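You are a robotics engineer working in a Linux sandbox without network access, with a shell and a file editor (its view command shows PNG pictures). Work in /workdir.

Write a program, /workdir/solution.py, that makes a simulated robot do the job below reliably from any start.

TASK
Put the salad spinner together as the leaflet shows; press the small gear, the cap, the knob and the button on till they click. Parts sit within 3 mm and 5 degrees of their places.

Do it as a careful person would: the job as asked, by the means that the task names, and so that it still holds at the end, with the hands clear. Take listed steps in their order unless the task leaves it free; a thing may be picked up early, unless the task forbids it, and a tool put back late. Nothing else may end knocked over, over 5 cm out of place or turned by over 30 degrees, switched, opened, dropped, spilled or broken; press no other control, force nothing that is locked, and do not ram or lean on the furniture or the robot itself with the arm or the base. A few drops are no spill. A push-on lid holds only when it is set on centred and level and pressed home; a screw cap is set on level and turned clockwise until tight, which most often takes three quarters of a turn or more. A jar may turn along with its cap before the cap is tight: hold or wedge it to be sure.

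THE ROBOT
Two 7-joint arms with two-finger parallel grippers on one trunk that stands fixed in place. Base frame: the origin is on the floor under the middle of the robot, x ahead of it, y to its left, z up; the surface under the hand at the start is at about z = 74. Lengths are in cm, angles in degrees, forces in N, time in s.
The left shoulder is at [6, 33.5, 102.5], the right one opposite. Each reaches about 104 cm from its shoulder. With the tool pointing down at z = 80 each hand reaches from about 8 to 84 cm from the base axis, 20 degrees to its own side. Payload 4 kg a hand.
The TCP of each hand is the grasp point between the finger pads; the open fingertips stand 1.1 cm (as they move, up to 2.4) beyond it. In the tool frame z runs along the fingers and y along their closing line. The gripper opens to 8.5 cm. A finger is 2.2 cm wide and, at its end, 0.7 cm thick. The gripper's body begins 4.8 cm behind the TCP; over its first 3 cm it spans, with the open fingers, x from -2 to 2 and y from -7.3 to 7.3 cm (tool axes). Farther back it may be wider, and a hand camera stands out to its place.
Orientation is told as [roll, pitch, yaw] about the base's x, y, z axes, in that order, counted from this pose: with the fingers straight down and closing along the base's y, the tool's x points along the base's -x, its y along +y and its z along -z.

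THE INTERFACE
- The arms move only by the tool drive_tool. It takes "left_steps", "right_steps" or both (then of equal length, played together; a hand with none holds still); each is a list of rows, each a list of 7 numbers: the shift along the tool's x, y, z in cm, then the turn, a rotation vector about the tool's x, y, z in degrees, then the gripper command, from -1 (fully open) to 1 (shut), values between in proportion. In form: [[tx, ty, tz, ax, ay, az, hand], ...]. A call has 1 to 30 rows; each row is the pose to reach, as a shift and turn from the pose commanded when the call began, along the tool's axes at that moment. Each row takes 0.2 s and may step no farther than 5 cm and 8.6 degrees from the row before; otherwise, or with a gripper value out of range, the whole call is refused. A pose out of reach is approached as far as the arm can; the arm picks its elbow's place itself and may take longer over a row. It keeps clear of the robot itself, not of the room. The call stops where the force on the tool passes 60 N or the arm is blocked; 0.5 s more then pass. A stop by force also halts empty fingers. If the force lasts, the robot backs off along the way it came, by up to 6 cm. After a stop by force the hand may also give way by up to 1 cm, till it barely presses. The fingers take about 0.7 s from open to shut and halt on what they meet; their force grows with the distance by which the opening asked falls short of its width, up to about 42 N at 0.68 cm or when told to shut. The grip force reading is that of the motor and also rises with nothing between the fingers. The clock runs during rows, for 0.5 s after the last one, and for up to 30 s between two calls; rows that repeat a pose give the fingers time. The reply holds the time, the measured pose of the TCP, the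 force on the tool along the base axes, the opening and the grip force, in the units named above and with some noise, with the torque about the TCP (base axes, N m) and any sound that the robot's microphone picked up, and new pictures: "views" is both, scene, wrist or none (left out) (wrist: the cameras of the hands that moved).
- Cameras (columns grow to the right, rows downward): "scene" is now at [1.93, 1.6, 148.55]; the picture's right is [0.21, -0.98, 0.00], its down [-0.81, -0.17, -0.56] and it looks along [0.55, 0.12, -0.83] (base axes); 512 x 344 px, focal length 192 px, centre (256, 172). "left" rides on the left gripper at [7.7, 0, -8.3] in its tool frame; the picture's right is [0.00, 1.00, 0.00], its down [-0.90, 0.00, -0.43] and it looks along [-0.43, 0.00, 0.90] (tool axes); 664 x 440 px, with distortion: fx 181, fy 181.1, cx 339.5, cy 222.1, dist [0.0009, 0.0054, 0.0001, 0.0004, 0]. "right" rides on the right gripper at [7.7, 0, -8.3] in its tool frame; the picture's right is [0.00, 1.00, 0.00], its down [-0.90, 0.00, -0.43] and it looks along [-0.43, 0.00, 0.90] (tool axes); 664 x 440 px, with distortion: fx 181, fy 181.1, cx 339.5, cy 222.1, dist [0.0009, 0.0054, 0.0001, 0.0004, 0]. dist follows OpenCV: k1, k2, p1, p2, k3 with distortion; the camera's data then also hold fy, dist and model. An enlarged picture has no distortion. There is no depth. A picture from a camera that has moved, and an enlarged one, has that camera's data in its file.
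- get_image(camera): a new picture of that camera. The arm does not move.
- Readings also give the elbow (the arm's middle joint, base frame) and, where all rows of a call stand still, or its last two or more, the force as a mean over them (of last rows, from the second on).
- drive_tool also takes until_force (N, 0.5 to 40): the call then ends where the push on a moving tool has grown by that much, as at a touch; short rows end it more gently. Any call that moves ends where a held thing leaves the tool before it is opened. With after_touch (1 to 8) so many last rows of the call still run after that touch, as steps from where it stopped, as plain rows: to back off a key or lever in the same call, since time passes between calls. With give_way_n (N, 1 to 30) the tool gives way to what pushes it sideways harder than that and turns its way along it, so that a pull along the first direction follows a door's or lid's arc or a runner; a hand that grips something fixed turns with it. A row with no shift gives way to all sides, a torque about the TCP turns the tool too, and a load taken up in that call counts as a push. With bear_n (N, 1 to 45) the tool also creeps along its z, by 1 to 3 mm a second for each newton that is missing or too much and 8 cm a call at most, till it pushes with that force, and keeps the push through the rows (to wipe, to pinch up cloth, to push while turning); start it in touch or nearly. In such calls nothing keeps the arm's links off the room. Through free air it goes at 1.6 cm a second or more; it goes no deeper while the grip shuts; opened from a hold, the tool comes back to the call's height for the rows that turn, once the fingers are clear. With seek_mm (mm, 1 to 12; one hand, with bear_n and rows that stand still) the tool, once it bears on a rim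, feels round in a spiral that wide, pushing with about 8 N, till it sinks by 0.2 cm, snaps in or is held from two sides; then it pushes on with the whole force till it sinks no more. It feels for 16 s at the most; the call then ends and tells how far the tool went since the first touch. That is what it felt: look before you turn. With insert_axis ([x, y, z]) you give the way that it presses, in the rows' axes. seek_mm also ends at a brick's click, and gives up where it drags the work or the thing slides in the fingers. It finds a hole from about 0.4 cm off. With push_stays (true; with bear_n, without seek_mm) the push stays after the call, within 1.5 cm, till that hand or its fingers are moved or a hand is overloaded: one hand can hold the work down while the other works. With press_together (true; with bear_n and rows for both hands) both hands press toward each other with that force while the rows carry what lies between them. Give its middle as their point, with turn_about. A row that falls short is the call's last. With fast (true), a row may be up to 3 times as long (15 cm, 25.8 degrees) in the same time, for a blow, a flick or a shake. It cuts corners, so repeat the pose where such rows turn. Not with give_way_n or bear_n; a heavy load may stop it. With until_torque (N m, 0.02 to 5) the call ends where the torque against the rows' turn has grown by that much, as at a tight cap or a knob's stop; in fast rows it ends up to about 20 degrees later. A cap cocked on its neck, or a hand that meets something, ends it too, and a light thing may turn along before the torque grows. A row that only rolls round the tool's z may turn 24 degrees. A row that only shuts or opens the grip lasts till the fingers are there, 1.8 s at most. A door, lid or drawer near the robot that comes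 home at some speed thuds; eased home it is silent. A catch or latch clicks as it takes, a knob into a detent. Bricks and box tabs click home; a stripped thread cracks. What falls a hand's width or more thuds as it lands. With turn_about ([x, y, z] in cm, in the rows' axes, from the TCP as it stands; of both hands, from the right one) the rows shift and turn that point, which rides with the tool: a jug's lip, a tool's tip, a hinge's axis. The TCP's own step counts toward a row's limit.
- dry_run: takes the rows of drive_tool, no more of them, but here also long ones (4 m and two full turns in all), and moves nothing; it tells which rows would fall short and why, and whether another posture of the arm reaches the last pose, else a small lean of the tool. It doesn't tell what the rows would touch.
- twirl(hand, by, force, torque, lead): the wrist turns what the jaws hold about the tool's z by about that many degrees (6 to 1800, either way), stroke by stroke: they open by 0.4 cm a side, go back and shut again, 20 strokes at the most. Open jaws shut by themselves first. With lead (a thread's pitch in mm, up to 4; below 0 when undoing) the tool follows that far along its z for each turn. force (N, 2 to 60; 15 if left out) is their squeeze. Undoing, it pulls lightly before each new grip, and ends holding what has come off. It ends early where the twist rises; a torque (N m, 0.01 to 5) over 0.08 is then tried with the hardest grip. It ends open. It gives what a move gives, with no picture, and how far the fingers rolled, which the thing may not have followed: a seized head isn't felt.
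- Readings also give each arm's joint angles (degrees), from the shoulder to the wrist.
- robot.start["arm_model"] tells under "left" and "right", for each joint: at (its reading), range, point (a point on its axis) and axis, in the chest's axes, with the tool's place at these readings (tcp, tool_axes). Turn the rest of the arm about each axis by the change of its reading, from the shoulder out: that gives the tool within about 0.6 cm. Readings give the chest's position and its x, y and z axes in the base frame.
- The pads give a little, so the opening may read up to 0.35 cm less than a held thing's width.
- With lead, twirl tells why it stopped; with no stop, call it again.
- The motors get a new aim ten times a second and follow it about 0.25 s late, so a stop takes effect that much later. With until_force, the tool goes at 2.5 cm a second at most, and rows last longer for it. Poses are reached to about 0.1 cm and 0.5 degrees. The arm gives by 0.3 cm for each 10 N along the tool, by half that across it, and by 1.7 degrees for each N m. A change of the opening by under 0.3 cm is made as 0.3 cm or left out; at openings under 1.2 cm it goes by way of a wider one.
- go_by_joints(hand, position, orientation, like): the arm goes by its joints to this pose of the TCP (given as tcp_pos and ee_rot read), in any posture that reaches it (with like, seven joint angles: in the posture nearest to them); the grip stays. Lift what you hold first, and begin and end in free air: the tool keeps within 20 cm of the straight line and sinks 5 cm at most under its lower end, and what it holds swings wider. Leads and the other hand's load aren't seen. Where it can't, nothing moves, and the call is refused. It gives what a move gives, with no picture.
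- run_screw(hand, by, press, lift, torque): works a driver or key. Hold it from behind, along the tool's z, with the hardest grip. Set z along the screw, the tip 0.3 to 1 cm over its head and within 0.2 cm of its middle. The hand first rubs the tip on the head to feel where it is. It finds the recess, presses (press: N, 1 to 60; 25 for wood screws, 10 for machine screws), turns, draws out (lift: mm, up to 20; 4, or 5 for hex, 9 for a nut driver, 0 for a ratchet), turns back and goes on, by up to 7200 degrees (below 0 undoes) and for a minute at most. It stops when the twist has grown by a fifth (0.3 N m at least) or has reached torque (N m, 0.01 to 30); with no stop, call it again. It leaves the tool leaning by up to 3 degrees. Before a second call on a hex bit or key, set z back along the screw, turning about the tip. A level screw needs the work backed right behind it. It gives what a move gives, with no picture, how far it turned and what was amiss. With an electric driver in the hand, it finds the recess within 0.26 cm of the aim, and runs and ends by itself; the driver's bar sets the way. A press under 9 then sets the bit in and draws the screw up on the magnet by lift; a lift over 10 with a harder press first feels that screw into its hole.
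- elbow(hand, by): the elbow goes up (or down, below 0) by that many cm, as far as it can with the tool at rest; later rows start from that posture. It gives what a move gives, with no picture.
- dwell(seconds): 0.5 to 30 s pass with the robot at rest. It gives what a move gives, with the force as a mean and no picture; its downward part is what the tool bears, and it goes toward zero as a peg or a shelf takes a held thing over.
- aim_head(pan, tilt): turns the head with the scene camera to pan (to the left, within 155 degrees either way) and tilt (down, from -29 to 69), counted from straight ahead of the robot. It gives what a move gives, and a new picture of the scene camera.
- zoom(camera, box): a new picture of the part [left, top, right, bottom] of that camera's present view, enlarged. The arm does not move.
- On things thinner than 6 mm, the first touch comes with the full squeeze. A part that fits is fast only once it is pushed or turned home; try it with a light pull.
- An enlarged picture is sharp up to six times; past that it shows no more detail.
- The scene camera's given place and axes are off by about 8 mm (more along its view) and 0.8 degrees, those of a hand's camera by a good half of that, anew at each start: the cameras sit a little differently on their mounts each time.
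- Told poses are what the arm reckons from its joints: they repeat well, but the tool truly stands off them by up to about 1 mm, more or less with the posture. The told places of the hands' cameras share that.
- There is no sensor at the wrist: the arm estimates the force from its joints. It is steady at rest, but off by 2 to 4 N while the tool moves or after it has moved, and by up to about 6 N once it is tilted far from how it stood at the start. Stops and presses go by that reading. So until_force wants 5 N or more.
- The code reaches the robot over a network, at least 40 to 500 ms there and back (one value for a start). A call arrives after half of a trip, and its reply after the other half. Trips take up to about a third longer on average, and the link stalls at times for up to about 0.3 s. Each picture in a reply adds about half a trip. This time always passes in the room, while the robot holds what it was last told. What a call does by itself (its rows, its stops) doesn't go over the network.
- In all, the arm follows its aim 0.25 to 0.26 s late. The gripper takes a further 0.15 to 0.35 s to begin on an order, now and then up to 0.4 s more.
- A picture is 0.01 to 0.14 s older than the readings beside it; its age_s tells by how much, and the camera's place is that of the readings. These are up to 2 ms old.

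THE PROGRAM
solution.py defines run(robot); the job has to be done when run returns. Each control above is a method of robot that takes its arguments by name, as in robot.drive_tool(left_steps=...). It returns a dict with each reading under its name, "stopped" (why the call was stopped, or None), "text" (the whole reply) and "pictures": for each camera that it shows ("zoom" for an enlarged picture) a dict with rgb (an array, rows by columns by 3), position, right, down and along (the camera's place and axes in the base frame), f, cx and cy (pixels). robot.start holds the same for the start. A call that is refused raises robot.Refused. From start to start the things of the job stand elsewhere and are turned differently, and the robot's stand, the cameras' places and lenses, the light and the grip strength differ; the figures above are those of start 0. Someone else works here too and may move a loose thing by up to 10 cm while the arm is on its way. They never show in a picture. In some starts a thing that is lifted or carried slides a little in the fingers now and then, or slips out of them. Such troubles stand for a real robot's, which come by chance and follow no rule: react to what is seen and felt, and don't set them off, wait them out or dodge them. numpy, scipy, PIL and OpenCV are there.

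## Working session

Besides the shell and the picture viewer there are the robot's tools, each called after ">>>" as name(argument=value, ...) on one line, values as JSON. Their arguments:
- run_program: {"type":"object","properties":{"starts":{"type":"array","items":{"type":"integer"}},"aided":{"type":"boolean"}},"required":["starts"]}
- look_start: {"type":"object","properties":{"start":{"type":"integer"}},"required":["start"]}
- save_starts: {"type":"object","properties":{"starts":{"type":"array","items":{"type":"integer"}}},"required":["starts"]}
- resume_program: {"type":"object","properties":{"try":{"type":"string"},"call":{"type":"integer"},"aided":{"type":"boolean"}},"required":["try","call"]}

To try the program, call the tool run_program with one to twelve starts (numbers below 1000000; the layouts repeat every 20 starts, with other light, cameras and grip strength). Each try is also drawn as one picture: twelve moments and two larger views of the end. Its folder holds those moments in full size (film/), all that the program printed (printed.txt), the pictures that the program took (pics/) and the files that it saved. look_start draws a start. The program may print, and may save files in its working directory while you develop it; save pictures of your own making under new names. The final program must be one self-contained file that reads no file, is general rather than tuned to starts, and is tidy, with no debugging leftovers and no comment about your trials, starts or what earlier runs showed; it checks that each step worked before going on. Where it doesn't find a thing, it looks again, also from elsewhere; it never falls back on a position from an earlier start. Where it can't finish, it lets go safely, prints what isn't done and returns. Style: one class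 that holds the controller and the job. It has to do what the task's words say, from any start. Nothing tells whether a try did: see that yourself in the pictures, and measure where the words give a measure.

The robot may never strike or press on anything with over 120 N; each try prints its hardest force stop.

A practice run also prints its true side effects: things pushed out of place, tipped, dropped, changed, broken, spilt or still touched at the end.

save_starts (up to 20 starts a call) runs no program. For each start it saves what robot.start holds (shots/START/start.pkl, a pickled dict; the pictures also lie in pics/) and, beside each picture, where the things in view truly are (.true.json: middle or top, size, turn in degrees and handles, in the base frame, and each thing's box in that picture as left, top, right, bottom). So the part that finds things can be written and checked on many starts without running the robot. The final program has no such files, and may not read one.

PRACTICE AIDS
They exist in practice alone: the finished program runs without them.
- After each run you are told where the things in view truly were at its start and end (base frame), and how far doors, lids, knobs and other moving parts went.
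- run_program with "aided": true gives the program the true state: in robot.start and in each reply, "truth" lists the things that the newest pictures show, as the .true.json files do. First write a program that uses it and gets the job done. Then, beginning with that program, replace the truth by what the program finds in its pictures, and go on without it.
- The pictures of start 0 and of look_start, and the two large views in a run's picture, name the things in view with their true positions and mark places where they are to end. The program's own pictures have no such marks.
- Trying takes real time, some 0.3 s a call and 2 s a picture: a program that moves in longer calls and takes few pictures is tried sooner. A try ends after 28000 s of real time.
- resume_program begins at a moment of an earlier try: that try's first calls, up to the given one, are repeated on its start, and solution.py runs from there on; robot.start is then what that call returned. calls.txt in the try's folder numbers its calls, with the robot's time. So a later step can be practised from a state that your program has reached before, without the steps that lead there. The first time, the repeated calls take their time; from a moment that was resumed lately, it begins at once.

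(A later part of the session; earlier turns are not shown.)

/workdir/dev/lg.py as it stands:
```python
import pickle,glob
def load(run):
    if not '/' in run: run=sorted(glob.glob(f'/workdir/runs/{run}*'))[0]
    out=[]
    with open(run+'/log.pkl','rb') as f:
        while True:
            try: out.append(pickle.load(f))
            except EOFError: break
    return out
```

```bash
cd /workdir/dev; cat > t2.py <<'E'
from off import *
L=load('008')
last=None
for n,name,kw,r in L:
    T={t['name']:t for t in r.get('truth',[])}
    if 'spinner lid' in T or 'spinner bowl' in T:
        print(n,name,r.get('t'),[ (k[8:],T[k]['centre'],T[k]['yaw']) for k in ('spinner bowl','spinner lid') if k in T], (T['large gear']['centre'],T['large gear']['yaw']) if 'large gear' in T else '')
E
python3 t2.py; cat ../runs/008_start0/calls.txt | tail -30 | cut -c1-200; ls ../runs/008_start0
```

```text
0 start 228.1 [('bowl', [49.3, 11.0, 79.3], -88.0), ('lid', [49.3, 11.1, 85.8], -71.0)] ([46.5, -28.5, 75.8], -119.0)
1 drive_tool 231.9 [('bowl', [49.3, 11.0, 79.3], -88.0), ('lid', [49.3, 11.1, 85.8], -71.0)] ([46.5, -28.5, 75.8], -119.0)
2 drive_tool 234.0 [('bowl', [49.3, 11.0, 79.3], -88.0), ('lid', [49.3, 11.1, 85.8], -71.0)] ([46.5, -28.5, 75.8], -119.0)
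3 drive_tool 239.1 [('bowl', [49.3, 11.0, 79.3], -88.0), ('lid', [49.3, 11.1, 85.8], -71.0)] ([46.5, -28.5, 75.8], -119.0)
4 drive_tool 243.0 [('bowl', [49.3, 11.0, 79.3], -88.0), ('lid', [49.3, 11.1, 85.8], -71.0)] ([46.5, -28.5, 75.8], -119.0)
5 drive_tool 246.0 [('bowl', [49.3, 11.0, 79.3], -88.0), ('lid', [49.3, 11.1, 85.8], -71.0)] ([46.5, -28.5, 75.8], -119.0)
6 zoom None [('bowl', [49.3, 11.0, 79.3], -88.0), ('lid', [49.3, 11.1, 85.8], -71.0)] ([46.5, -28.5, 75.8], -119.0)
7 drive_tool 248.9 [('bowl', [49.3, 11.0, 79.3], -88.0), ('lid', [49.3, 11.1, 85.8], -71.0)] ([46.5, -28.5, 75.8], -119.0)
8 zoom None [('bowl', [49.3, 11.0, 79.3], -88.0), ('lid', [49.3, 11.1, 85.8], -71.0)] ([46.5, -28.5, 75.8], -119.0)
9 drive_tool 252.0 [('bowl', [49.3, 11.0, 79.3], -88.0), ('lid', [49.3, 11.1, 85.8], -71.0)] ([46.5, -28.5, 75.8], -119.0)
10 drive_tool 254.4 [('bowl', [49.3, 11.0, 79.3], -88.0), ('lid', [49.3, 11.1, 85.8], -71.0)] ([46.5, -28.5, 75.8], -119.0)
11 drive_tool 255.9 [('bowl', [49.3, 11.0, 79.3], -88.0), ('lid', [49.3, 11.1, 85.8], -71.0)] ([46.5, -28.5, 75.8], -119.0)
12 drive_tool 257.0 [('bowl', [49.3, 11.0, 79.3], -88.0), ('lid', [49.3, 11.1, 85.8], -71.0)] ([46.5, -28.5, 75.8], -119.0)
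13 drive_tool 258.2 [('bowl', [49.3, 11.0, 79.3], -88.0), ('lid', [49.3, 11.1, 85.8], -71.0)] ([46.5, -28.5, 75.8], -119.0)
14 drive_tool 259.3 [('bowl', [49.3, 11.0, 79.3], -88.0), ('lid', [49.3, 11.1, 85.8], -71.0)] ([46.5, -28.5, 75.8], -119.0)
15 drive_tool 260.5 [('bowl', [49.3, 11.0, 79.3], -88.0), ('lid', [49.3, 11.1, 85.8], -71.0)] ([46.5, -28.5, 75.8], -119.0)
16 drive_tool 262.3 [('bowl', [49.3, 11.0, 79.3], -88.0), ('lid', [49.3, 11.1, 85.8], -71.0)] ([46.5, -28.5, 75.8], -119.0)
17 drive_tool 264.2 [('bowl', [49.3, 11.0, 79.3], -88.0), ('lid', [49.3, 11.1, 85.8], -71.0)] ([46.5, -28.5, 75.8], -119.0)
18 drive_tool 265.7 [('bowl', [49.3, 11.0, 79.3], -88.0), ('lid', [49.3, 11.1, 85.8], -71.0)] ([46.5, -28.5, 75.8], -119.0)
19 zoom None [('bowl', [49.3, 11.0, 79.3], -88.0), ('lid', [49.3, 11.1, 85.8], -71.0)] ([46.5, -28.5, 75.8], -119.0)
20 drive_tool 269.6 [('bowl', [49.3, 11.0, 79.3], -88.0), ('lid', [49.3, 11.1, 85.8], -71.0)] ([46.5, -28.5, 75.8], -119.0)
21 drive_tool 270.7 [('bowl', [49.3, 11.0, 79.3], -88.0), ('lid', [49.3, 11.1, 85.8], -71.0)] ([46.5, -28.5, 75.8], -119.0)
22 drive_tool 271.9 [('bowl', [49.3, 11.0, 79.3], -88.0), ('lid', [49.3, 11.1, 85.8], -71.0)] ([46.5, -28.5, 75.8], -119.0)
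23 drive_tool 273.0 [('bowl', [49.3, 11.0, 79.3], -88.0), ('lid', [49.3, 11.1, 85.8], -71.0)] ([46.5, -28.5, 75.8], -119.0)
24 drive_tool 274.1 [('bowl', [49.3, 11.0, 79.3], -88.0), ('lid', [49.3, 11.1, 85.8], -71.0)] ([46.5, -28.5, 75.8], -119.0)
25 drive_tool 275.2 [('bowl', [49.3, 11.0, 79.3], -88.0), ('lid', [49.3, 11.1, 85.8], -71.0)] ([46.5, -28.5, 75.8], -119.0)
26 zoom None [('bowl', [49.3, 11.0, 79.3], -88.0), ('lid', [49.3, 11.1, 85.8], -71.0)] ([46.5, -28.5, 75.8], -119.0)
27 drive_tool 277.1 [('bowl', [49.3, 11.0, 79.3], -88.0), ('lid', [49.3, 11.1, 85.8], -71.0)] ([46.5, -28.5, 75.8], -119.0)
28 drive_tool 278.2 [('bowl', [49.3, 11.0, 79.3], -88.0), ('lid', [49.3, 11.1, 85.8], -71.0)] ([46.5, -28.5, 75.8], -119.0)
29 drive_tool 279.3 [('bowl', [49.3, 11.0, 79.3], -88.0), ('lid', [49.3, 11.1, 85.8], -71.0)] ([46.5, -28.5, 75.8], -119.0)
30 drive_tool 280.4 [('bowl', [49.3, 11.0, 79.3], -88.0), ('lid', [49.3, 11.1, 85.8], -71.0)] ([46.5, -28.5, 75.8], -119.0)
31 drive_tool 281.5 [('bowl', [49.3, 11.0, 79.3], -88.0), ('lid', [49.3, 11.1, 85.8], -71.0)] ([46.5, -28.5, 75.8], -119.0)
32 drive_tool 283.8 [('bowl', [49.3, 11.0, 79.3], -88.0), ('lid', [49.3, 11.1, 85.8], -71.0)] ([46.5, -28.5, 75.8], -119.0)
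33 drive_tool 285.3 [('bowl', [49.3, 11.0, 79.3], -88.0), ('lid', [49.3, 11.1, 85.8], -71.0)] ([46.5, -28.5, 75.8], -119.0)
34 drive_tool 286.9 [('bowl', [49.3, 11.0, 79.3], -88.0), ('lid', [49.3, 11.1, 85.8], -71.0)] ([46.5, -28.5, 75.8], -119.0)
35 drive_tool 288.3 [('bowl', [49.3, 11.0, 79.3], -88.0), ('lid', [49.3, 11.1, 85.8], -71.0)] ([46.5, -28.5, 75.8], -119.0)
36 drive_tool 289.8 [('bowl', [49.3, 11.0, 79.3], -88.0), ('lid', [49.3, 11.1, 85.8], -71.0)] ([46.5, -28.5, 75.8], -119.0)
37 drive_tool 291.3 [('bowl', [49.3, 11.0, 79.3], -88.0), ('lid', [49.3, 11.1, 85.8], -71.0)] ([46.5, -28.5, 75.8], -119.0)
38 drive_tool 292.9 [('bowl', [49.3, 11.0, 79.3], -88.0), ('lid', [49.3, 11.1, 85.8], -71.0)] ([46.5, -28.5, 75.8], -119.0)
39 drive_tool 294.4 [('bowl', [49.3, 11.0, 79.3], -88.0), ('lid', [49.3, 11.1, 85.8], -71.0)] ([46.5, -28.5, 75.8], -119.0)
40 drive_tool 295.9 [('bowl', [49.3, 11.0, 79.3], -88.0), ('lid', [49.3, 11.1, 85.8], -71.0)] ([46.5, -28.5, 75.8], -119.0)
41 drive_tool 297.4 [('bowl', [49.3, 11.0, 79.3], -88.0), ('lid', [49.3, 11.1, 85.8], -71.0)] ([46.5, -28.5, 75.8], -119.0)
42 drive_tool 298.8 [('bowl', [49.3, 11.0, 79.3], -88.0), ('lid', [49.3, 11.1, 85.8], -71.0)] ([46.5, -28.5, 75.8], -119.0)
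43 drive_tool 301.6 [('bowl', [49.3, 11.0, 79.3], -88.0), ('lid', [49.2, 11.1, 86.7], -71.0)] ([46.5, -28.5, 75.8], -119.0)
44 zoom None [('bowl', [49.3, 11.0, 79.3], -88.0), ('lid', [49.3, 11.1, 86.7], -71.0)] ([46.5, -28.5, 75.8], -119.0)
45 drive_tool 304.3 [('bowl', [49.3, 11.0, 79.3], -88.0), ('lid', [49.3, 11.1, 85.8], -71.0)] ([46.5, -28.5, 75.8], -119.0)
46 drive_tool 305.9 [('bowl', [49.3, 11.0, 79.3], -88.0), ('lid', [49.3, 11.1, 85.8], -71.0)] ([46.5, -28.5, 75.8], -119.0)
47 get_image None [('bowl', [49.3, 11.0, 79.3], -88.0), ('lid', [49.3, 11.1, 85.8], -71.0)] ([46.5, -28.5, 75.8], -119.0)
48 drive_tool 309.8 [('bowl', [49.3, 11.0, 79.3], -88.0), ('lid', [49.3, 11.1, 85.8], -71.0)] ([46.5, -28.5, 75.8], -119.0)
49 zoom None [('bowl', [49.3, 11.0, 79.3], -88.0), ('lid', [49.3, 11.1, 85.8], -71.0)] ([46.5, -28.5, 75.8], -119.0)
50 drive_tool 312.6 [('bowl', [49.3, 11.0, 79.3], -88.0), ('lid', [49.3, 11.1, 85.8], -71.0)] ([46.5, -28.5, 75.8], -119.0)
51 zoom None [('bowl', [49.3, 11.0, 79.3], -88.0), ('lid', [49.3, 11.1, 85.8], -71.0)] ([46.5, -28.5, 75.8], -119.0)
52 drive_tool 316.6 [('bowl', [49.3, 11.0, 79.3], -88.0), ('lid', [49.3, 11.1, 85.8], -71.0)] ([46.5, -28.5, 75.8], -119.0)
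53 drive_tool 318.5 [('bowl', [49.3, 11.0, 79.3], -88.0), ('lid', [49.3, 11.1, 85.8], -71.0)] ([46.5, -28.5, 75.8], -119.0)
54 drive_tool 319.8 [('bowl', [49.3, 11.0, 79.3], -88.0), ('lid', [49.3, 11.1, 85.8], -71.0)] ([46.5, -28.5, 75.8], -119.0)
55 drive_tool 320.9 [('bowl', [49.3, 11.0, 79.3], -88.0), ('lid', [49.3, 11.1, 85.8], -71.0)] ([46.5, -28.5, 75.8], -119.0)
56 drive_tool 322.0 [('bowl', [49.3, 11.0, 79.3], -88.0), ('lid', [49.3, 11.1, 85.8], -71.0)] ([46.5, -28.5, 75.8], -119.0)
57 drive_tool 323.2 [('bowl', [49.3, 11.0, 79.3], -88.0), ('lid', [49.3, 11.1, 85.8], -71.0)] ([46.5, -28.5, 75.8], -119.0)
58 drive_tool 324.3 [('bowl', [49.3, 11.0, 79.3], -88.0), ('lid', [49.3, 11.1, 85.8], -71.0)] ([46.5, -28.5, 75.8], -119.0)
59 drive_tool 326.0 [('bowl', [49.3, 11.0, 79.3], -88.0), ('lid', [49.3, 11.1, 85.8], -71.0)] ([46.5, -28.5, 75.8], -119.0)
60 drive_tool 327.9 [('bowl', [49.3, 11.0, 79.3], -88.0), ('lid', [49.3, 11.1, 85.8], -71.0)] ([46.4, -28.4, 75.9], -119.0)
61 drive_tool 329.5 [('bowl', [49.3, 11.0, 79.3], -88.0), ('lid', [49.3, 11.1, 85.8], -71.0)] ([46.6, -28.4, 79.7], -119.0)
62 zoom None [('bowl', [49.3, 11.0, 79.3], -88.0), ('lid', [49.3, 11.1, 85.8], -71.0)] ([46.6, -28.4, 79.8], -119.0)
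63 drive_tool 334.7 [('bowl', [49.3, 11.0, 79.3], -88.0), ('lid', [49.3, 11.1, 85.8], -71.0)] ([50.7, 6.4, 90.9], -130.0)
64 drive_tool 335.8 [('bowl', [49.3, 11.0, 79.3], -88.0), ('lid', [49.3, 11.1, 85.8], -71.0)] ([51.0, 6.4, 89.4], -130.0)
65 drive_tool 337.2 [('bowl', [49.3, 11.0, 79.3], -88.0), ('lid', [49.3, 11.1, 85.8], -71.0)] ([51.0, 6.4, 89.5], -130.0)
66 zoom None [('bowl', [49.3, 11.0, 79.3], -88.0), ('lid', [49.3, 11.1, 85.8], -71.0)] ([51.0, 6.4, 89.5], -130.0)
67 drive_tool 339.1 [('bowl', [49.3, 11.0, 79.3], -88.0), ('lid', [49.3, 11.1, 85.8], -71.0)] ([51.0, 6.4, 89.5], -130.0)
68 drive_tool 340.2 [('bowl', [49.3, 11.0, 79.3], -88.0), ('lid', [49.3, 11.1, 85.8], -71.0)] ([50.9, 6.4, 89.6], -130.0)
69 drive_tool 341.3 [('bowl', [49.3, 11.0, 79.3], -88.0), ('lid', [49.3, 11.1, 85.8], -71.0)] ([51.0, 6.3, 89.5], -130.0)
70 drive_tool 342.4 [('bowl', [49.3, 11.0, 79.3], -88.0), ('lid', [49.3, 11.1, 85.8], -71.0)] ([51.0, 6.3, 89.5], -130.0)
71 drive_tool 343.8 [('bowl', [49.3, 11.0, 79.3], -88.0), ('lid', [49.3, 11.1, 85.8], -71.0)] ([50.9, 6.4, 89.5], -130.0)
72 drive_tool 348.7 [('bowl', [49.3, 11.0, 79.3], -88.0), ('lid', [49.3, 11.1, 85.8], -71.0)] ([50.9, 6.4, 86.1], -130.0)
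73 zoom None [('bowl', [49.3, 11.0, 79.3], -88.0), ('lid', [49.3, 11.1, 85.8], -71.0)] ([50.9, 6.4, 86.1], -130.0)
74 drive_tool 351.7 [('bowl', [49.3, 11.0, 79.3], -88.0), ('lid', [49.3, 11.1, 85.8], -71.0)] ([50.9, 6.4, 86.1], -130.0)
75 drive_tool 353.5 [('bowl', [49.3, 11.0, 79.3], -88.0), ('lid', [49.3, 11.1, 85.8], -71.0)] ([50.9, 6.4, 86.1], -130.0)
76 get_image None [('bowl', [49.3, 11.0, 79.3], -88.0), ('lid', [49.3, 11.1, 85.8], -71.0)] ([50.9, 6.4, 86.1], -130.0)
77 drive_tool 355.2 [('bowl', [49.3, 11.0, 79.3], -88.0), ('lid', [49.3, 11.1, 85.8], -71.0)] ([50.9, 6.4, 86.1], -130.0)
78 zoom None [('bowl', [49.3, 11.0, 79.3], -88.0), ('lid', [49.3, 11.1, 85.8], -71.0)] ([50.9, 6.4, 86.1], -130.0)
79 drive_tool 357.5 [('bowl', [49.3, 11.0, 79.3], -88.0), ('lid', [49.3, 11.1, 85.8], -71.0)] ([50.9, 6.4, 86.1], -130.0)
80 zoom None [('bowl', [49.3, 11.0, 79.3], -88.0), ('lid', [49.3, 11.1, 85.8], -71.0)] ([50.9, 6.4, 86.1], -130.0)
81 drive_tool 361.4 [('bowl', [49.3, 11.0, 79.3], -88.0), ('lid', [49.3, 11.1, 85.8], -71.0)] ([50.9, 6.4, 86.1], -130.0)
82 zoom None [('bowl', [49.3, 11.0, 79.3], -88.0), ('lid', [49.3, 11.1, 85.8], -71.0)] ([50.9, 6.4, 86.1], -130.0)
83 drive_tool 363.5 [('bowl', [49.3, 11.0, 79.3], -88.0), ('lid', [49.3, 11.1, 85.8], -71.0)] ([50.9, 6.4, 86.1], -130.0)
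84 zoom None [('bowl', [49.3, 11.0, 79.3], -88.0), ('lid', [49.3, 11.1, 85.8], -71.0)] ([50.9, 6.4, 86.1], -130.0)
85 drive_tool 370.2 [('bowl', [49.3, 11.0, 79.3], -88.0), ('lid', [49.3, 11.1, 85.8], -71.0)] ([50.9, 6.4, 86.1], -130.0)
86 drive_tool 372.5 [('bowl', [49.3, 11.0, 79.3], -88.0), ('lid', [49.3, 11.1, 85.8], -71.0)] ([50.9, 6.4, 86.1], -130.0)
87 drive_tool 374.4 [('bowl', [49.3, 11.0, 79.3], -88.0), ('lid', [49.3, 11.1, 85.8], -71.0)] ([50.9, 6.4, 86.1], -130.0)
88 drive_tool 376.0 [('bowl', [49.3, 11.0, 79.3], -88.0), ('lid', [49.3, 11.1, 85.8], -71.0)] ([50.9, 6.4, 86.1], -130.0)
89 drive_tool 377.1 [('bowl', [49.3, 11.0, 79.3], -88.0), ('lid', [49.3, 11.1, 85.8], -71.0)] ([50.9, 6.4, 86.1], -130.0)
90 drive_tool 378.2 [('bowl', [49.3, 11.0, 79.3], -88.0), ('lid', [49.3, 11.1, 85.8], -71.0)] ([50.9, 6.4, 86.1], -130.0)
91 drive_tool 379.5 [('bowl', [49.3, 11.0, 79.3], -88.0), ('lid', [49.3, 11.1, 85.8], -71.0)] ([50.9, 6.4, 86.1], -130.0)
92 drive_tool 380.6 [('bowl', [49.3, 11.0, 79.3], -88.0), ('lid', [49.3, 11.1, 85.8], -71.0)] ([50.9, 6.4, 86.1], -130.0)
93 drive_tool 382.4 [('bowl', [49.3, 11.0, 79.3], -88.0), ('lid', [49.3, 11.1, 85.8], -71.0)] ([50.9, 6.4, 86.1], -130.0)
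94 drive_tool 384.2 [('bowl', [49.3, 11.0, 79.3], -88.0), ('lid', [49.3, 11.1, 85.8], -71.0)] ([50.9, 6.4, 86.1], -130.0)
95 drive_tool 386.2 [('bowl', [49.3, 11.0, 79.3], -88.0), ('lid', [49.3, 11.1, 85.8], -71.0)] ([50.9, 6.4, 86.1], -130.0)
96 drive_tool 389.1 [('bowl', [49.3, 11.0, 79.3], -88.0), ('lid', [49.3, 11.1, 85.8], -71.0)] ([50.9, 6.4, 86.1], -130.0)
97 zoom None [('bowl', [49.3, 11.0, 79.3], -88.0), ('lid', [49.3, 11.1, 85.8], -71.0)] ([50.9, 6.4, 86.1], -130.0)
98 drive_tool 395.0 [('bowl', [49.3, 11.0, 79.3], -88.0), ('lid', [49.3, 11.1, 85.8], -71.0)] ([50.9, 6.4, 86.1], -130.0)
99 drive_tool 398.2 [('bowl', [49.3, 11.0, 79.3], -88.0), ('lid', [49.3, 11.1, 85.8], -71.0)] ([50.9, 6.4, 86.1], -130.0)
100 drive_tool 401.3 [('bowl', [49.3, 11.0, 79.3], -88.0), ('lid', [49.3, 11.1, 85.8], -71.0)] ([50.9, 6.4, 86.1], -130.0)
101 drive_tool 402.6 [('bowl', [49.3, 11.0, 79.3], -88.0), ('lid', [49.3, 11.1, 85.8], -71.0)] ([50.9, 6.4, 86.1], -130.0)
102 drive_tool 403.8 [('bowl', [49.3, 11.0, 79.3], -88.0), ('lid', [49.3, 11.1, 85.8], -71.0)] ([50.9, 6.4, 86.1], -130.0)
103 drive_tool 404.9 [('bowl', [49.3, 11.0, 79.3], -88.0), ('lid', [49.3, 11.1, 85.8], -71.0)] ([50.9, 6.4, 86.1], -130.0)
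104 drive_tool 406.1 [('bowl', [49.3, 11.0, 79.3], -88.0), ('lid', [49.3, 11.1, 85.8], -71.0)] ([50.9, 6.4, 86.1], -130.0)
105 drive_tool 407.2 [('bowl', [49.3, 11.0, 79.3], -88.0), ('lid', [49.3, 11.1, 85.8], -71.0)] ([50.9, 6.4, 86.1], -130.0)
106 zoom None [('bowl', [49.3, 11.0, 79.3], -88.0), ('lid', [49.3, 11.1, 85.8], -71.0)] ([50.9, 6.4, 86.1], -130.0)
107 drive_tool 408.9 [('bowl', [49.3, 11.0, 79.3], -88.0), ('lid', [49.3, 11.1, 85.8], -71.0)] ([50.9, 6.4, 86.1], -130.0)
108 drive_tool 410.0 [('bowl', [49.3, 11.0, 79.3], -88.0), ('lid', [49.3, 11.1, 85.8], -71.0)] ([50.9, 6.4, 86.1], -130.0)
109 drive_tool 411.1 [('bowl', [49.3, 11.0, 79.3], -88.0), ('lid', [49.3, 11.1, 85.8], -71.0)] ([50.9, 6.4, 86.1], -130.0)
110 drive_tool 412.3 [('bowl', [49.3, 11.0, 79.3], -88.0), ('lid', [49.3, 11.1, 85.8], -71.0)] ([50.9, 6.4, 86.1], -130.0)
111 drive_tool 413.5 [('bowl', [49.3, 11.0, 79.3], -88.0), ('lid', [49.3, 11.1, 85.8], -71.0)] ([50.9, 6.4, 86.1], -130.0)
112 drive_tool 416.5 [('bowl', [49.3, 11.0, 79.3], -88.0), ('lid', [49.2, 11.0, 85.8], -72.0)] ([50.8, 6.3, 86.1], -131.0)
113 drive_tool 418.1 [('bowl', [49.3, 11.0, 79.3], -88.0), ('lid', [49.2, 11.1, 85.8], -72.0)] ([50.8, 6.4, 86.1], -131.0)
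114 drive_tool 419.6 [('bowl', [49.3, 11.0, 79.3], -88.0), ('lid', [49.3, 11.1, 85.8], -72.0)] ([50.8, 6.4, 86.1], -131.0)
115 drive_tool 421.1 [('bowl', [49.3, 11.0, 79.3], -88.0), ('lid', [49.3, 11.1, 85.8], -72.0)] ([50.8, 6.4, 86.1], -131.0)
116 drive_tool 422.6 [('bowl', [49.3, 11.0, 79.3], -88.0), ('lid', [49.3, 11.1, 85.8], -72.0)] ([50.8, 6.4, 86.1], -131.0)
117 drive_tool 424.1 [('bowl', [49.3, 11.1, 79.3], -88.0), ('lid', [49.3, 11.1, 85.8], -71.0)] ([50.8, 6.4, 86.1], -131.0)
118 drive_tool 425.7 [('bowl', [49.3, 11.1, 79.3], -88.0), ('lid', [49.3, 11.1, 85.8], -71.0)] ([50.9, 6.4, 86.1], -131.0)
119 drive_tool 427.1 [('bowl', [49.3, 11.1, 79.3], -88.0), ('lid', [49.3, 11.1, 85.8], -71.0)] ([50.9, 6.4, 86.1], -131.0)
120 drive_tool 428.7 [('bowl', [49.3, 11.1, 79.3], -88.0), ('lid', [49.3, 11.1, 85.8], -71.0)] ([50.9, 6.4, 86.1], -131.0)
121 drive_tool 430.1 [('bowl', [49.3, 11.1, 79.3], -88.0), ('lid', [49.3, 11.2, 85.8], -71.0)] ([50.9, 6.5, 86.1], -131.0)
122 drive_tool 431.4 [('bowl', [49.3, 11.1, 79.3], -88.0), ('lid', [49.3, 11.2, 85.8], -71.0)] ([50.9, 6.5, 86.1], -131.0)
< truncated lines 124-136 >
...49.3, 11.1, 79.3], -88.0), ('lid', [49.2, 11.1, 85.8], -72.0)] ([50.8, 6.3, 86.1], -132.0)
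136 drive_tool 452.1 [('bowl', [49.3, 11.1, 79.3], -88.0), ('lid', [49.2, 11.1, 85.8], -72.0)] ([50.8, 6.3, 86.1], -132.0)
137 drive_tool 453.2 [('bowl', [49.3, 11.1, 79.3], -88.0), ('lid', [49.2, 11.1, 85.8], -72.0)] ([50.8, 6.3, 86.1], -132.0)
138 drive_tool 454.5 [('bowl', [49.3, 11.1, 79.3], -88.0), ('lid', [49.2, 11.1, 85.8], -72.0)] ([50.8, 6.3, 86.1], -132.0)
139 drive_tool 456.2 [('bowl', [49.3, 11.1, 79.3], -88.0), ('lid', [49.2, 11.1, 85.8], -72.0)] ([50.8, 6.3, 86.1], -132.0)
140 drive_tool 458.2 [('bowl', [49.3, 11.1, 79.3], -88.0), ('lid', [49.2, 11.1, 85.8], -72.0)] ([50.8, 6.3, 86.1], -132.0)
141 drive_tool 459.8 [('bowl', [49.3, 11.1, 79.3], -88.0), ('lid', [49.2, 11.1, 85.8], -72.0)] ([50.8, 6.3, 86.1], -132.0)
142 zoom None [('bowl', [49.3, 11.1, 79.3], -88.0), ('lid', [49.2, 11.1, 85.8], -72.0)] ([50.8, 6.3, 86.1], -132.0)
143 drive_tool 466.0 [('bowl', [49.3, 11.1, 79.3], -88.0), ('lid', [49.2, 11.1, 85.8], -72.0)] ([50.8, 6.3, 86.1], -132.0)
144 drive_tool 467.3 [('bowl', [49.3, 11.1, 79.3], -88.0), ('lid', [49.2, 11.1, 85.8], -72.0)] ([50.8, 6.3, 86.1], -132.0)
145 drive_tool 468.4 [('bowl', [49.3, 11.1, 79.3], -88.0), ('lid', [49.2, 11.1, 85.8], -72.0)] ([50.8, 6.3, 86.1], -132.0)
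146 drive_tool 469.6 [('bowl', [49.3, 11.1, 79.3], -88.0), ('lid', [49.2, 11.1, 85.8], -72.0)] ([50.8, 6.3, 86.1], -132.0)
147 drive_tool 470.7 [('bowl', [49.3, 11.1, 79.3], -88.0), ('lid', [49.2, 11.1, 85.8], -72.0)] ([50.8, 6.3, 86.1], -132.0)
148 drive_tool 471.8 [('bowl', [49.3, 11.1, 79.3], -88.0), ('lid', [49.2, 11.1, 85.8], -72.0)] ([50.8, 6.3, 86.1], -132.0)
149 zoom None [('bowl', [49.3, 11.1, 79.3], -88.0), ('lid', [49.2, 11.1, 85.8], -72.0)] ([50.8, 6.3, 86.1], -132.0)
150 drive_tool 473.6 [('bowl', [49.3, 11.1, 79.3], -88.0), ('lid', [49.2, 11.1, 85.8], -72.0)] ([50.8, 6.3, 86.1], -132.0)
151 drive_tool 474.6 [('bowl', [49.3, 11.1, 79.3], -88.0), ('lid', [49.2, 11.1, 85.8], -72.0)] ([50.8, 6.3, 86.1], -132.0)
152 drive_tool 475.9 [('bowl', [49.3, 11.1, 79.3], -88.0), ('lid', [49.2, 11.1, 85.8], -72.0)] ([50.8, 6.3, 86.1], -132.0)
153 drive_tool 477.0 [('bowl', [49.3, 11.1, 79.3], -88.0), ('lid', [49.2, 11.1, 85.8], -72.0)] ([50.8, 6.3, 86.1], -132.0)
154 drive_tool 478.1 [('bowl', [49.3, 11.1, 79.3], -88.0), ('lid', [49.2, 11.1, 85.8], -72.0)] ([50.8, 6.3, 86.1], -132.0)
155 drive_tool 480.4 [('bowl', [49.3, 11.1, 79.3], -88.0), ('lid', [49.2, 11.1, 85.8], -72.0)] ([50.8, 6.3, 86.1], -131.0)
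156 drive_tool 481.8 [('bowl', [49.3, 11.1, 79.3], -88.0), ('lid', [49.2, 11.1, 85.8], -72.0)] ([50.8, 6.3, 86.1], -131.0)
157 drive_tool 483.3 [('bowl', [49.3, 11.1, 79.3], -88.0), ('lid', [49.2, 11.1, 85.8], -71.0)] ([50.9, 6.3, 86.1], -130.0)
158 drive_tool 484.8 [('bowl', [49.3, 11.1, 79.3], -88.0), ('lid', [49.2, 11.1, 85.8], -71.0)] ([50.9, 6.3, 86.1], -130.0)
159 drive_tool 486.3 [('bowl', [49.3, 11.1, 79.3], -88.0), ('lid', [49.2, 11.1, 85.8], -71.0)] ([50.9, 6.3, 86.1], -130.0)
160 drive_tool 487.9 [('bowl', [49.3, 11.1, 79.3], -88.0), ('lid', [49.2, 11.1, 85.8], -71.0)] ([50.9, 6.3, 86.1], -130.0)
161 drive_tool 489.4 [('bowl', [49.3, 11.1, 79.3], -88.0), ('lid', [49.2, 11.1, 85.8], -71.0)] ([50.9, 6.4, 86.1], -130.0)
162 drive_tool 490.9 [('bowl', [49.3, 11.1, 79.3], -88.0), ('lid', [49.2, 11.1, 85.8], -71.0)] ([50.9, 6.4, 86.1], -130.0)
163 drive_tool 492.4 [('bowl', [49.3, 11.1, 79.3], -88.0), ('lid', [49.2, 11.1, 85.8], -71.0)] ([50.9, 6.4, 86.1], -130.0)
164 drive_tool 493.9 [('bowl', [49.3, 11.1, 79.3], -88.0), ('lid', [49.2, 11.1, 85.8], -71.0)] ([50.9, 6.4, 86.1], -130.0)
165 drive_tool 495.2 [('bowl', [49.3, 11.1, 79.3], -88.0), ('lid', [49.2, 11.1, 85.8], -71.0)] ([50.9, 6.4, 86.1], -130.0)
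166 drive_tool 498.1 [('bowl', [49.2, 11.1, 79.3], -88.0), ('lid', [49.2, 11.1, 86.2], -70.0)] ([50.9, 6.3, 86.4], -130.0)
167 zoom None [('bowl', [49.2, 11.1, 79.3], -88.0), ('lid', [49.2, 11.1, 86.2], -70.0)] ([50.9, 6.4, 86.4], -130.0)
168 drive_tool 500.8 [('bowl', [49.2, 11.1, 79.3], -88.0), ('lid', [49.2, 11.1, 85.8], -70.0)] ([50.9, 6.4, 86.1], -130.0)
169 drive_tool 502.6 [('bowl', [49.2, 11.1, 79.3], -88.0), ('lid', [49.2, 11.1, 85.8], -70.0)] ([50.9, 6.4, 86.1], -130.0)
170 get_image None [('bowl', [49.2, 11.1, 79.3], -88.0), ('lid', [49.2, 11.1, 85.8], -70.0)] ([50.9, 6.4, 86.1], -130.0)
171 drive_tool 506.1 [('bowl', [49.3, 11.9, 79.3], -88.0), ('lid', [49.3, 11.9, 85.8], -70.0)] ([51.0, 7.1, 86.1], -128.0)
172 zoom None [('bowl', [49.3, 11.9, 79.3], -88.0), ('lid', [49.3, 11.9, 85.8], -70.0)] ([51.0, 7.1, 86.1], -128.0)
173 drive_tool 508.2 [('bowl', [49.3, 11.9, 79.3], -88.0), ('lid', [49.3, 11.9, 85.8], -70.0)] ([51.0, 7.1, 86.1], -128.0)
174 zoom None [('bowl', [49.3, 11.9, 79.3], -88.0), ('lid', [49.3, 11.9, 85.8], -70.0)] ([51.0, 7.1, 86.1], -128.0)
175 drive_tool 512.1 [('bowl', [49.3, 11.9, 79.3], -88.0), ('lid', [49.3, 11.9, 85.8], -70.0)] ([51.0, 7.1, 86.1], -128.0)
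176 drive_tool 513.6 [('bowl', [49.3, 11.9, 79.3], -88.0), ('lid', [49.3, 11.9, 85.8], -70.0)] ([51.0, 7.1, 86.1], -128.0)
177 drive_tool 515.3 [('bowl', [49.3, 11.9, 79.3], -88.0), ('lid', [49.3, 11.9, 85.8], -70.0)] ([51.0, 7.1, 86.1], -128.0)
178 drive_tool 516.5 [('bowl', [49.3, 11.9, 79.3], -88.0), ('lid', [49.3, 11.9, 85.8], -70.0)] ([51.0, 7.1, 86.1], -128.0)
179 drive_tool 517.5 [('bowl', [49.3, 11.9, 79.3], -88.0), ('lid', [49.3, 11.9, 85.8], -70.0)] ([51.0, 7.1, 86.1], -128.0)
180 drive_tool 518.6 [('bowl', [49.3, 11.9, 79.3], -88.0), ('lid', [49.3, 11.9, 85.8], -70.0)] ([51.0, 7.1, 86.1], -128.0)
181 drive_tool 519.7 [('bowl', [49.3, 11.9, 79.3], -88.0), ('lid', [49.3, 11.9, 85.8], -70.0)] ([51.0, 7.1, 86.1], -128.0)
182 drive_tool 520.8 [('bowl', [49.3, 11.9, 79.3], -88.0), ('lid', [49.3, 11.9, 85.8], -70.0)] ([51.0, 7.1, 86.1], -128.0)
183 drive_tool 522.5 [('bowl', [49.3, 11.9, 79.3], -88.0), ('lid', [49.3, 11.9, 85.8], -70.0)] ([51.0, 7.1, 86.1], -128.0)
184 drive_tool 524.5 [('bowl', [49.3, 11.9, 79.3], -88.0), ('lid', [49.3, 11.9, 85.8], -70.0)] ([51.0, 7.1, 86.1], -128.0)
185 drive_tool 527.5 [('bowl', [49.3, 11.9, 79.3], -88.0), ('lid', [49.3, 11.9, 85.8], -70.0)] ([51.0, 7.1, 86.1], -128.0)
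186 zoom None [('bowl', [49.3, 11.9, 79.3], -88.0), ('lid', [49.3, 11.9, 85.8], -70.0)] ([51.0, 7.1, 86.1], -128.0)
187 dry_run None [('bowl', [49.3, 11.9, 79.3], -88.0), ('lid', [49.3, 11.9, 85.8], -70.0)] ([51.0, 7.1, 86.1], -128.0)
188 dry_run None [('bowl', [49.3, 11.9, 79.3], -88.0), ('lid', [49.3, 11.9, 85.8], -70.0)] ([51.0, 7.1, 86.1], -128.0)
189 dry_run None [('bowl', [49.3, 11.9, 79.3], -88.0), ('lid', [49.3, 11.9, 85.8], -70.0)] ([51.0, 7.1, 86.1], -128.0)
190 dry_run None [('bowl', [49.3, 11.9, 79.3], -88.0), ('lid', [49.3, 11.9, 85.8], -70.0)] ([51.0, 7.1, 86.1], -128.0)
191 drive_tool 535.0 [('bowl', [49.3, 11.9, 79.3], -88.0), ('lid', [49.3, 11.9, 85.8], -70.0)] ([51.0, 7.1, 86.1], -128.0)
192 drive_tool 540.2 [('bowl', [49.3, 11.9, 79.3], -88.0), ('lid', [49.3, 11.9, 85.8], -70.0)] ([51.0, 7.1, 86.1], -128.0)
193 drive_tool 541.5 [('bowl', [49.3, 11.9, 79.3], -88.0), ('lid', [49.3, 11.9, 85.8], -70.0)] ([51.0, 7.1, 86.1], -128.0)
194 zoom None [('bowl', [49.3, 11.9, 79.3], -88.0), ('lid', [49.3, 11.9, 85.8], -70.0)] ([51.0, 7.1, 86.1], -128.0)
195 drive_tool 544.4 [('bowl', [49.3, 11.9, 79.3], -88.0), ('lid', [49.3, 11.9, 85.8], -70.0)] ([51.0, 7.1, 86.1], -128.0)
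196 drive_tool 545.5 [('bowl', [49.3, 11.9, 79.3], -88.0), ('lid', [49.3, 11.9, 85.8], -70.0)] ([51.0, 7.1, 86.1], -128.0)
197 drive_tool 546.6 [('bowl', [49.3, 11.9, 79.3], -88.0), ('lid', [49.3, 11.9, 85.8], -70.0)] ([51.0, 7.1, 86.1], -128.0)
198 drive_tool 547.7 [('bowl', [49.3, 11.9, 79.3], -88.0), ('lid', [49.3, 11.9, 85.8], -70.0)] ([51.0, 7.1, 86.1], -128.0)
199 drive_tool 548.8 [('bowl', [49.3, 11.9, 79.3], -88.0), ('lid', [49.3, 11.9, 85.8], -70.0)] ([51.0, 7.1, 86.1], -128.0)
200 drive_tool 551.4 [('bowl', [49.3, 11.9, 79.3], -88.0), ('lid', [49.3, 11.9, 85.8], -70.0)] ([51.0, 7.1, 86.1], -128.0)
201 get_image None [('bowl', [49.3, 11.9, 79.3], -88.0), ('lid', [49.3, 11.9, 85.8], -70.0)] ([51.0, 7.1, 86.1], -128.0)
202 drive_tool 554.1 [('bowl', [49.3, 11.9, 79.3], -88.0), ('lid', [49.3, 11.9, 85.8], -70.0)] ([51.0, 7.1, 86.1], -128.0)
203 drive_tool 556.5 [('bowl', [49.3, 11.9, 79.3], -88.0), ('lid', [49.3, 11.9, 85.8], -70.0)] ([51.0, 7.1, 86.1], -128.0)
204 get_image None [('bowl', [49.3, 11.9, 79.3], -88.0), ('lid', [49.3, 11.9, 85.8], -70.0)] ([51.0, 7.1, 86.1], -128.0)
205 drive_tool 562.2 [('bowl', [49.3, 11.9, 79.3], -88.0), ('lid', [49.3, 11.9, 85.8], -70.0)] ([51.0, 7.1, 86.1], -128.0)
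206 drive_tool 565.5 [('bowl', [49.3, 11.9, 79.3], -88.0), ('lid', [49.3, 11.9, 85.8], -70.0)] ([51.0, 7.1, 86.1], -128.0)
207 drive_tool 567.0 [('bowl', [49.3, 11.9, 79.3], -88.0), ('lid', [49.3, 11.9, 85.8], -70.0)] ([51.0, 7.1, 86.1], -128.0)
208 zoom None [('bowl', [49.3, 11.9, 79.3], -88.0), ('lid', [49.3, 11.9, 85.8], -70.0)] ([51.0, 7.1, 86.1], -128.0)
209 drive_tool 569.2 [('bowl', [49.3, 11.9, 79.3], -88.0), ('lid', [49.3, 11.9, 85.8], -70.0)] ([51.0, 7.1, 86.1], -128.0)
210 zoom None [('bowl', [49.3, 11.9, 79.3], -88.0), ('lid', [49.3, 11.9, 85.8], -70.0)] ([51.0, 7.1, 86.1], -128.0)
211 drive_tool 571.4 [('bowl', [49.3, 11.9, 79.3], -88.0), ('lid', [49.3, 11.9, 85.8], -70.0)] ([51.0, 7.1, 86.1], -128.0)
212 drive_tool 573.0 [('bowl', [49.3, 11.9, 79.3], -88.0), ('lid', [49.3, 11.9, 85.8], -70.0)] ([51.0, 7.1, 86.1], -128.0)
213 drive_tool 574.2 [('bowl', [49.3, 11.9, 79.3], -88.0), ('lid', [49.3, 11.9, 85.8], -70.0)] ([51.0, 7.1, 86.1], -128.0)
214 drive_tool 575.3 [('bowl', [49.3, 11.9, 79.3], -88.0), ('lid', [49.3, 11.9, 85.8], -70.0)] ([51.0, 7.1, 86.1], -128.0)
215 drive_tool 576.4 [('bowl', [49.3, 11.9, 79.3], -88.0), ('lid', [49.3, 11.9, 85.8], -70.0)] ([51.0, 7.1, 86.1], -128.0)
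216 drive_tool 577.5 [('bowl', [49.3, 11.9, 79.3], -88.0), ('lid', [49.3, 11.9, 85.8], -70.0)] ([51.0, 7.1, 86.1], -128.0)
217 drive_tool 578.6 [('bowl', [49.3, 11.9, 79.3], -88.0), ('lid', [49.3, 11.9, 85.8], -70.0)] ([51.0, 7.1, 86.1], -128.0)
218 drive_tool 580.3 [('bowl', [49.3, 11.9, 79.3], -88.0), ('lid', [49.3, 11.9, 85.8], -70.0)] ([51.0, 7.1, 86.1], -128.0)
219 drive_tool 582.1 [('bowl', [49.3, 11.9, 79.3], -88.0), ('lid', [49.3, 11.9, 85.8], -70.0)] ([51.0, 7.1, 86.1], -128.0)
220 drive_tool 583.8 [('bowl', [49.3, 11.9, 79.3], -88.0), ('lid', [49.3, 11.9, 85.8], -70.0)] ([51.0, 7.1, 86.1], -128.0)
221 zoom None [('bowl', [49.3, 11.9, 79.3], -88.0), ('lid', [49.3, 11.9, 85.8], -70.0)] ([51.0, 7.1, 86.1], -128.0)
222 drive_tool 588.4 [('bowl', [49.3, 11.9, 79.3], -88.0), ('lid', [49.3, 11.9, 85.8], -70.0)] ([51.0, 7.1, 86.1], -128.0)
223 drive_tool 589.5 [('bowl', [49.3, 11.9, 79.3], -88.0), ('lid', [49.3, 11.9, 85.8], -70.0)] ([51.0, 7.1, 86.1], -128.0)
224 drive_tool 590.8 [('bowl', [49.3, 11.9, 79.3], -88.0), ('lid', [49.3, 11.9, 85.8], -70.0)] ([51.0, 7.1, 86.1], -128.0)
225 drive_tool 591.9 [('bowl', [49.3, 11.9, 79.3], -88.0), ('lid', [49.3, 11.9, 85.8], -70.0)] ([51.0, 7.1, 86.1], -128.0)
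226 drive_tool 593.0 [('bowl', [49.3, 11.9, 79.3], -88.0), ('lid', [49.3, 11.9, 85.8], -70.0)] ([51.0, 7.1, 86.1], -128.0)
227 drive_tool 594.1 [('bowl', [49.3, 11.9, 79.3], -88.0), ('lid', [49.3, 11.9, 85.8], -70.0)] ([51.0, 7.1, 86.1], -128.0)
228 zoom None [('bowl', [49.3, 11.9, 79.3], -88.0), ('lid', [49.3, 11.9, 85.8], -70.0)] ([51.0, 7.1, 86.1], -128.0)
229 drive_tool 595.9 [('bowl', [49.3, 11.9, 79.3], -88.0), ('lid', [49.3, 11.9, 85.8], -70.0)] ([51.0, 7.1, 86.1], -128.0)
230 drive_tool 597.1 [('bowl', [49.3, 11.9, 79.3], -88.0), ('lid', [49.3, 11.9, 85.8], -70.0)] ([51.0, 7.1, 86.1], -128.0)
231 drive_tool 598.2 [('bowl', [49.3, 11.9, 79.3], -88.0), ('lid', [49.3, 11.9, 85.8], -70.0)] ([51.0, 7.1, 86.1], -128.0)
232 drive_tool 599.3 [('bowl', [49.3, 11.9, 79.3], -88.0), ('lid', [49.3, 11.9, 85.8], -70.0)] ([51.0, 7.1, 86.1], -128.0)
233 drive_tool 600.5 [('bowl', [49.3, 11.9, 79.3], -88.0), ('lid', [49.3, 11.9, 85.8], -70.0)] ([51.0, 7.1, 86.1], -128.0)
234 drive_tool 602.6 [('bowl', [49.3, 11.9, 79.3], -88.0), ('lid', [49.3, 11.9, 85.8], -70.0)] ([51.0, 7.1, 86.1], -128.0)
235 drive_tool 604.2 [('bowl', [49.3, 11.9, 79.3], -87.0), ('lid', [49.3, 11.9, 85.8], -70.0)] ([51.0, 7.1, 86.1], -128.0)
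236 drive_tool 605.6 [('bowl', [49.3, 11.9, 79.3], -87.0), ('lid', [49.3, 11.9, 85.8], -70.0)] ([51.0, 7.1, 86.1], -128.0)
237 drive_tool 607.2 [('bowl', [49.3, 11.9, 79.3], -87.0), ('lid', [49.3, 11.9, 85.8], -70.0)] ([51.0, 7.2, 86.1], -128.0)
238 drive_tool 608.7 [('bowl', [49.3, 11.9, 79.3], -87.0), ('lid', [49.3, 11.9, 85.8], -70.0)] ([51.0, 7.2, 86.1], -128.0)
239 drive_tool 610.2 [('bowl', [49.3, 11.9, 79.3], -87.0), ('lid', [49.3, 11.9, 85.8], -70.0)] ([51.1, 7.2, 86.1], -128.0)
240 drive_tool 611.8 [('bowl', [49.3, 11.9, 79.3], -87.0), ('lid', [49.3, 11.9, 85.8], -69.0)] ([51.1, 7.2, 86.1], -128.0)
241 drive_tool 613.3 [('bowl', [49.3, 11.9, 79.3], -87.0), ('lid', [49.3, 11.9, 85.8], -69.0)] ([51.1, 7.2, 86.1], -128.0)
242 drive_tool 614.9 [('bowl', [49.3, 11.9, 79.3], -87.0), ('lid', [49.3, 11.9, 85.8], -69.0)] ([51.1, 7.2, 86.1], -128.0)
243 drive_tool 616.4 [('bowl', [49.3, 12.0, 79.3], -87.0), ('lid', [49.3, 11.9, 85.8], -69.0)] ([51.1, 7.3, 86.1], -128.0)
244 drive_tool 617.8 [('bowl', [49.3, 12.0, 79.3], -87.0), ('lid', [49.3, 11.9, 85.8], -69.0)] ([51.1, 7.3, 86.1], -128.0)
245 drive_tool 621.0 [('bowl', [49.3, 12.0, 79.3], -87.0), ('lid', [49.3, 11.9, 85.8], -69.0)] ([51.0, 7.2, 86.1], -128.0)
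246 zoom None [('bowl', [49.3, 12.0, 79.3], -87.0), ('lid', [49.3, 11.9, 85.8], -69.0)] ([51.0, 7.2, 86.1], -128.0)
247 drive_tool 623.9 [('bowl', [49.3, 12.0, 79.3], -87.0), ('lid', [49.3, 11.9, 85.8], -69.0)] ([51.0, 7.2, 86.1], -128.0)
248 drive_tool 625.8 [('bowl', [49.3, 12.0, 79.3], -87.0), ('lid', [49.3, 11.9, 85.8], -69.0)] ([51.0, 7.2, 86.1], -128.0)
249 get_image None [('bowl', [49.3, 12.0, 79.3], -87.0), ('lid', [49.3, 11.9, 85.8], -69.0)] ([51.0, 7.2, 86.1], -128.0)
250 drive_tool 627.9 [('bowl', [49.3, 12.0, 79.3], -87.0), ('lid', [49.3, 11.9, 85.8], -69.0)] ([51.0, 7.2, 86.1], -128.0)
251 zoom None [('bowl', [49.3, 12.0, 79.3], -87.0), ('lid', [49.3, 11.9, 85.8], -69.0)] ([51.0, 7.2, 86.1], -128.0)
365 588.4 s drive_tool
366 589.5 s drive_tool
367 590.8 s drive_tool
368 591.9 s drive_tool
369 593.0 s drive_tool
370 594.1 s drive_tool
371 594.5 s zoom
372 595.9 s drive_tool
373 597.1 s drive_tool
374 598.2 s drive_tool
375 599.3 s drive_tool
376 600.5 s drive_tool
377 602.6 s drive_tool
378 604.2 s drive_tool
379 605.6 s drive_tool
380 607.2 s drive_tool
381 608.7 s drive_tool
382 610.2 s drive_tool
383 611.8 s drive_tool
384 613.3 s drive_tool
385 614.9 s drive_tool
386 616.4 s drive_tool
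387 617.8 s drive_tool
388 621.0 s drive_tool
389 621.5 s zoom
390 623.9 s drive_tool
391 625.8 s drive_tool
392 626.2 s get_image
393 627.9 s drive_tool
394 628.3 s zoom
calls.txt
film
film.png
log.pkl
pics
printed.txt
solution.py
```

```bash
cd /workdir; cat dev/mont.py; ls shots/0 shots/0/pics; python3 dev/mont.py pics/m.png 4 s=0.95 $(for i in 0 1 2 3 4 5 6 7 8 9 10 11; do echo shots/$i/pics/000_scene.png; done); python3 - <<'E'
import sys; sys.path.insert(0,'/workdir/dev')
from lg import load
L=load('008')
r=L[3][3]; print(r['text'])
print(L[41][3]['text']); print(L[41][3].keys()); print(L[41][3]['truth'][3])
E
```

```text
import sys,cv2,numpy as np,glob
# mont.py out cols [r] files...
out=sys.argv[1]; cols=int(sys.argv[2]); fs=sys.argv[3:]
rot=False; sc=1
while fs[0] in('r',) or fs[0].startswith('s='):
    if fs[0]=='r': rot=True
    else: sc=float(fs[0][2:])
    fs=fs[1:]
ims=[]
for f in fs:
    im=cv2.imread(f)
    if rot: im=im[::-1,::-1].copy()
    if sc!=1: im=cv2.resize(im,None,fx=sc,fy=sc,interpolation=cv2.INTER_AREA if sc<1 else cv2.INTER_CUBIC)
    lab='/'.join(f.split('/')[-3::2]) if f.count('/')>=2 else f
    cv2.putText(im,lab,(3,12),0,0.4,(0,0,0),3); cv2.putText(im,lab,(3,12),0,0.4,(0,255,255),1)
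    ims.append(im)
H=max(i.shape[0] for i in ims); W=max(i.shape[1] for i in ims)
rows=(len(ims)+cols-1)//cols
g=np.zeros((rows*H,cols*W,3),np.uint8)
for k,i in enumerate(ims): g[k//cols*H:k//cols*H+i.shape[0],k%cols*W:k%cols*W+i.shape[1]]=i
cv2.imwrite(out,g)
shots/0:
pics
start.pkl

shots/0/pics:
000_left.json
000_left.png
000_left.true.json
000_right.json
000_right.png
000_right.true.json
000_scene.json
000_scene.png
000_scene.true.json
t: 239.1
left_tcp_pos: [43.28, 31.45, 88.13]
left_ee_rot: [0.1, -46.2, -59.3]
left_force: [-2.3, 2.1, -0.3]
left_wrist_torque: [-0.23, -0.35, -0.03]
left_gripper_width: 8.47
left_grip_force: 0.0
left_joint angles: [-44.7, 123.7, -160.3, 130.3, 85.2, 117.3, 175.2]
left_elbow: [29.68, 58.99, 79.31]
left hand out of reach, approached as far as the arm can: row 15 (row 15: joint 6, 7 at its end (1 is at the shoulder); short by 0.5 cm and 2.0 degrees)
right_tcp_pos: [44.99, -25.03, 99.88]
right_ee_rot: [0.2, -0.1, 0.1]
right_force: [0.7, 0.7, 0.7]
right_wrist_torque: [-0.15, 0.18, 0.14]
right_gripper_width: 8.5
right_grip_force: 0.0
right_joint angles: [-37.5, 39.1, -83.1, 96.5, 39.3, 80.4, 128.8]
right_elbow: [26.01, -49.71, 135.52]
left joints allow a turn about the tool's z of: [0.0, -350.0]
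the left upper arm leant on something, up to 26 N
chest position: [-0.04, -0.01, 102.48]
chest axes: [[1.0, 0.0, 0.0004], [0.0, 1.0, 0.0003], [-0.0004, -0.0003, 1.0]]
head pan, tilt: [12.0, 55.9]
t: 297.4
left_tcp_pos: [38.06, 31.9, 100.06]
left_ee_rot: [-0.1, -0.1, -0.4]
left_force: [-0.8, -1.7, 1.4]
left_wrist_torque: [0.24, -0.25, -0.13]
left_gripper_width: 8.47
left_grip_force: 0.1
left_joint angles: [-50.6, 57.2, -114.2, 108.8, 50.9, 98.5, 111.9]
left_elbow: [27.09, 61.01, 125.8]
right_tcp_pos: [49.11, 11.09, 88.55]
right_ee_rot: [-0.4, -1.1, 20.5]
right_force: [-1.4, 0.4, 17.0]
right_wrist_torque: [-0.52, 0.16, 0.27]
right_gripper_width: 1.89
right_grip_force: 41.3
right_joint angles: [23.6, 62.0, -62.1, 59.6, 53.0, 82.9, 126.6]
right_elbow: [40.22, -18.99, 122.7]
right joints allow a turn about the tool's z of: [350.0, -50.0]
chest position: [-0.03, 0.01, 102.48]
chest axes: [[1.0, 0.0, 0.0003], [0.0, 1.0, 0.0001], [-0.0003, -0.0001, 1.0]]
head pan, tilt: [12.0, 55.9]
heard: snap
dict_keys(['stopped', 'text', 't', 'left_tcp_pos', 'left_ee_rot', 'left_force', 'left_wrist_torque', 'left_gripper_width', 'left_grip_force', 'left_joint angles', 'left_elbow', 'right_tcp_pos', 'right_ee_rot', 'right_force', 'right_wrist_torque', 'right_gripper_width', 'right_grip_force', 'right_joint angles', 'right_elbow', "right joints allow a turn about the tool's z of", 'chest position', 'chest axes', 'head pan, tilt', 'heard', 'truth', 'pictures'])
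{'name': 'spinner lid', 'centre': [49.3, 11.1, 85.8], 'size': [19.2, 19.2, 3.9], 'yaw': -71.0, 'tilt': 0, 'foot_top_z': [83.8, 87.7]}
```

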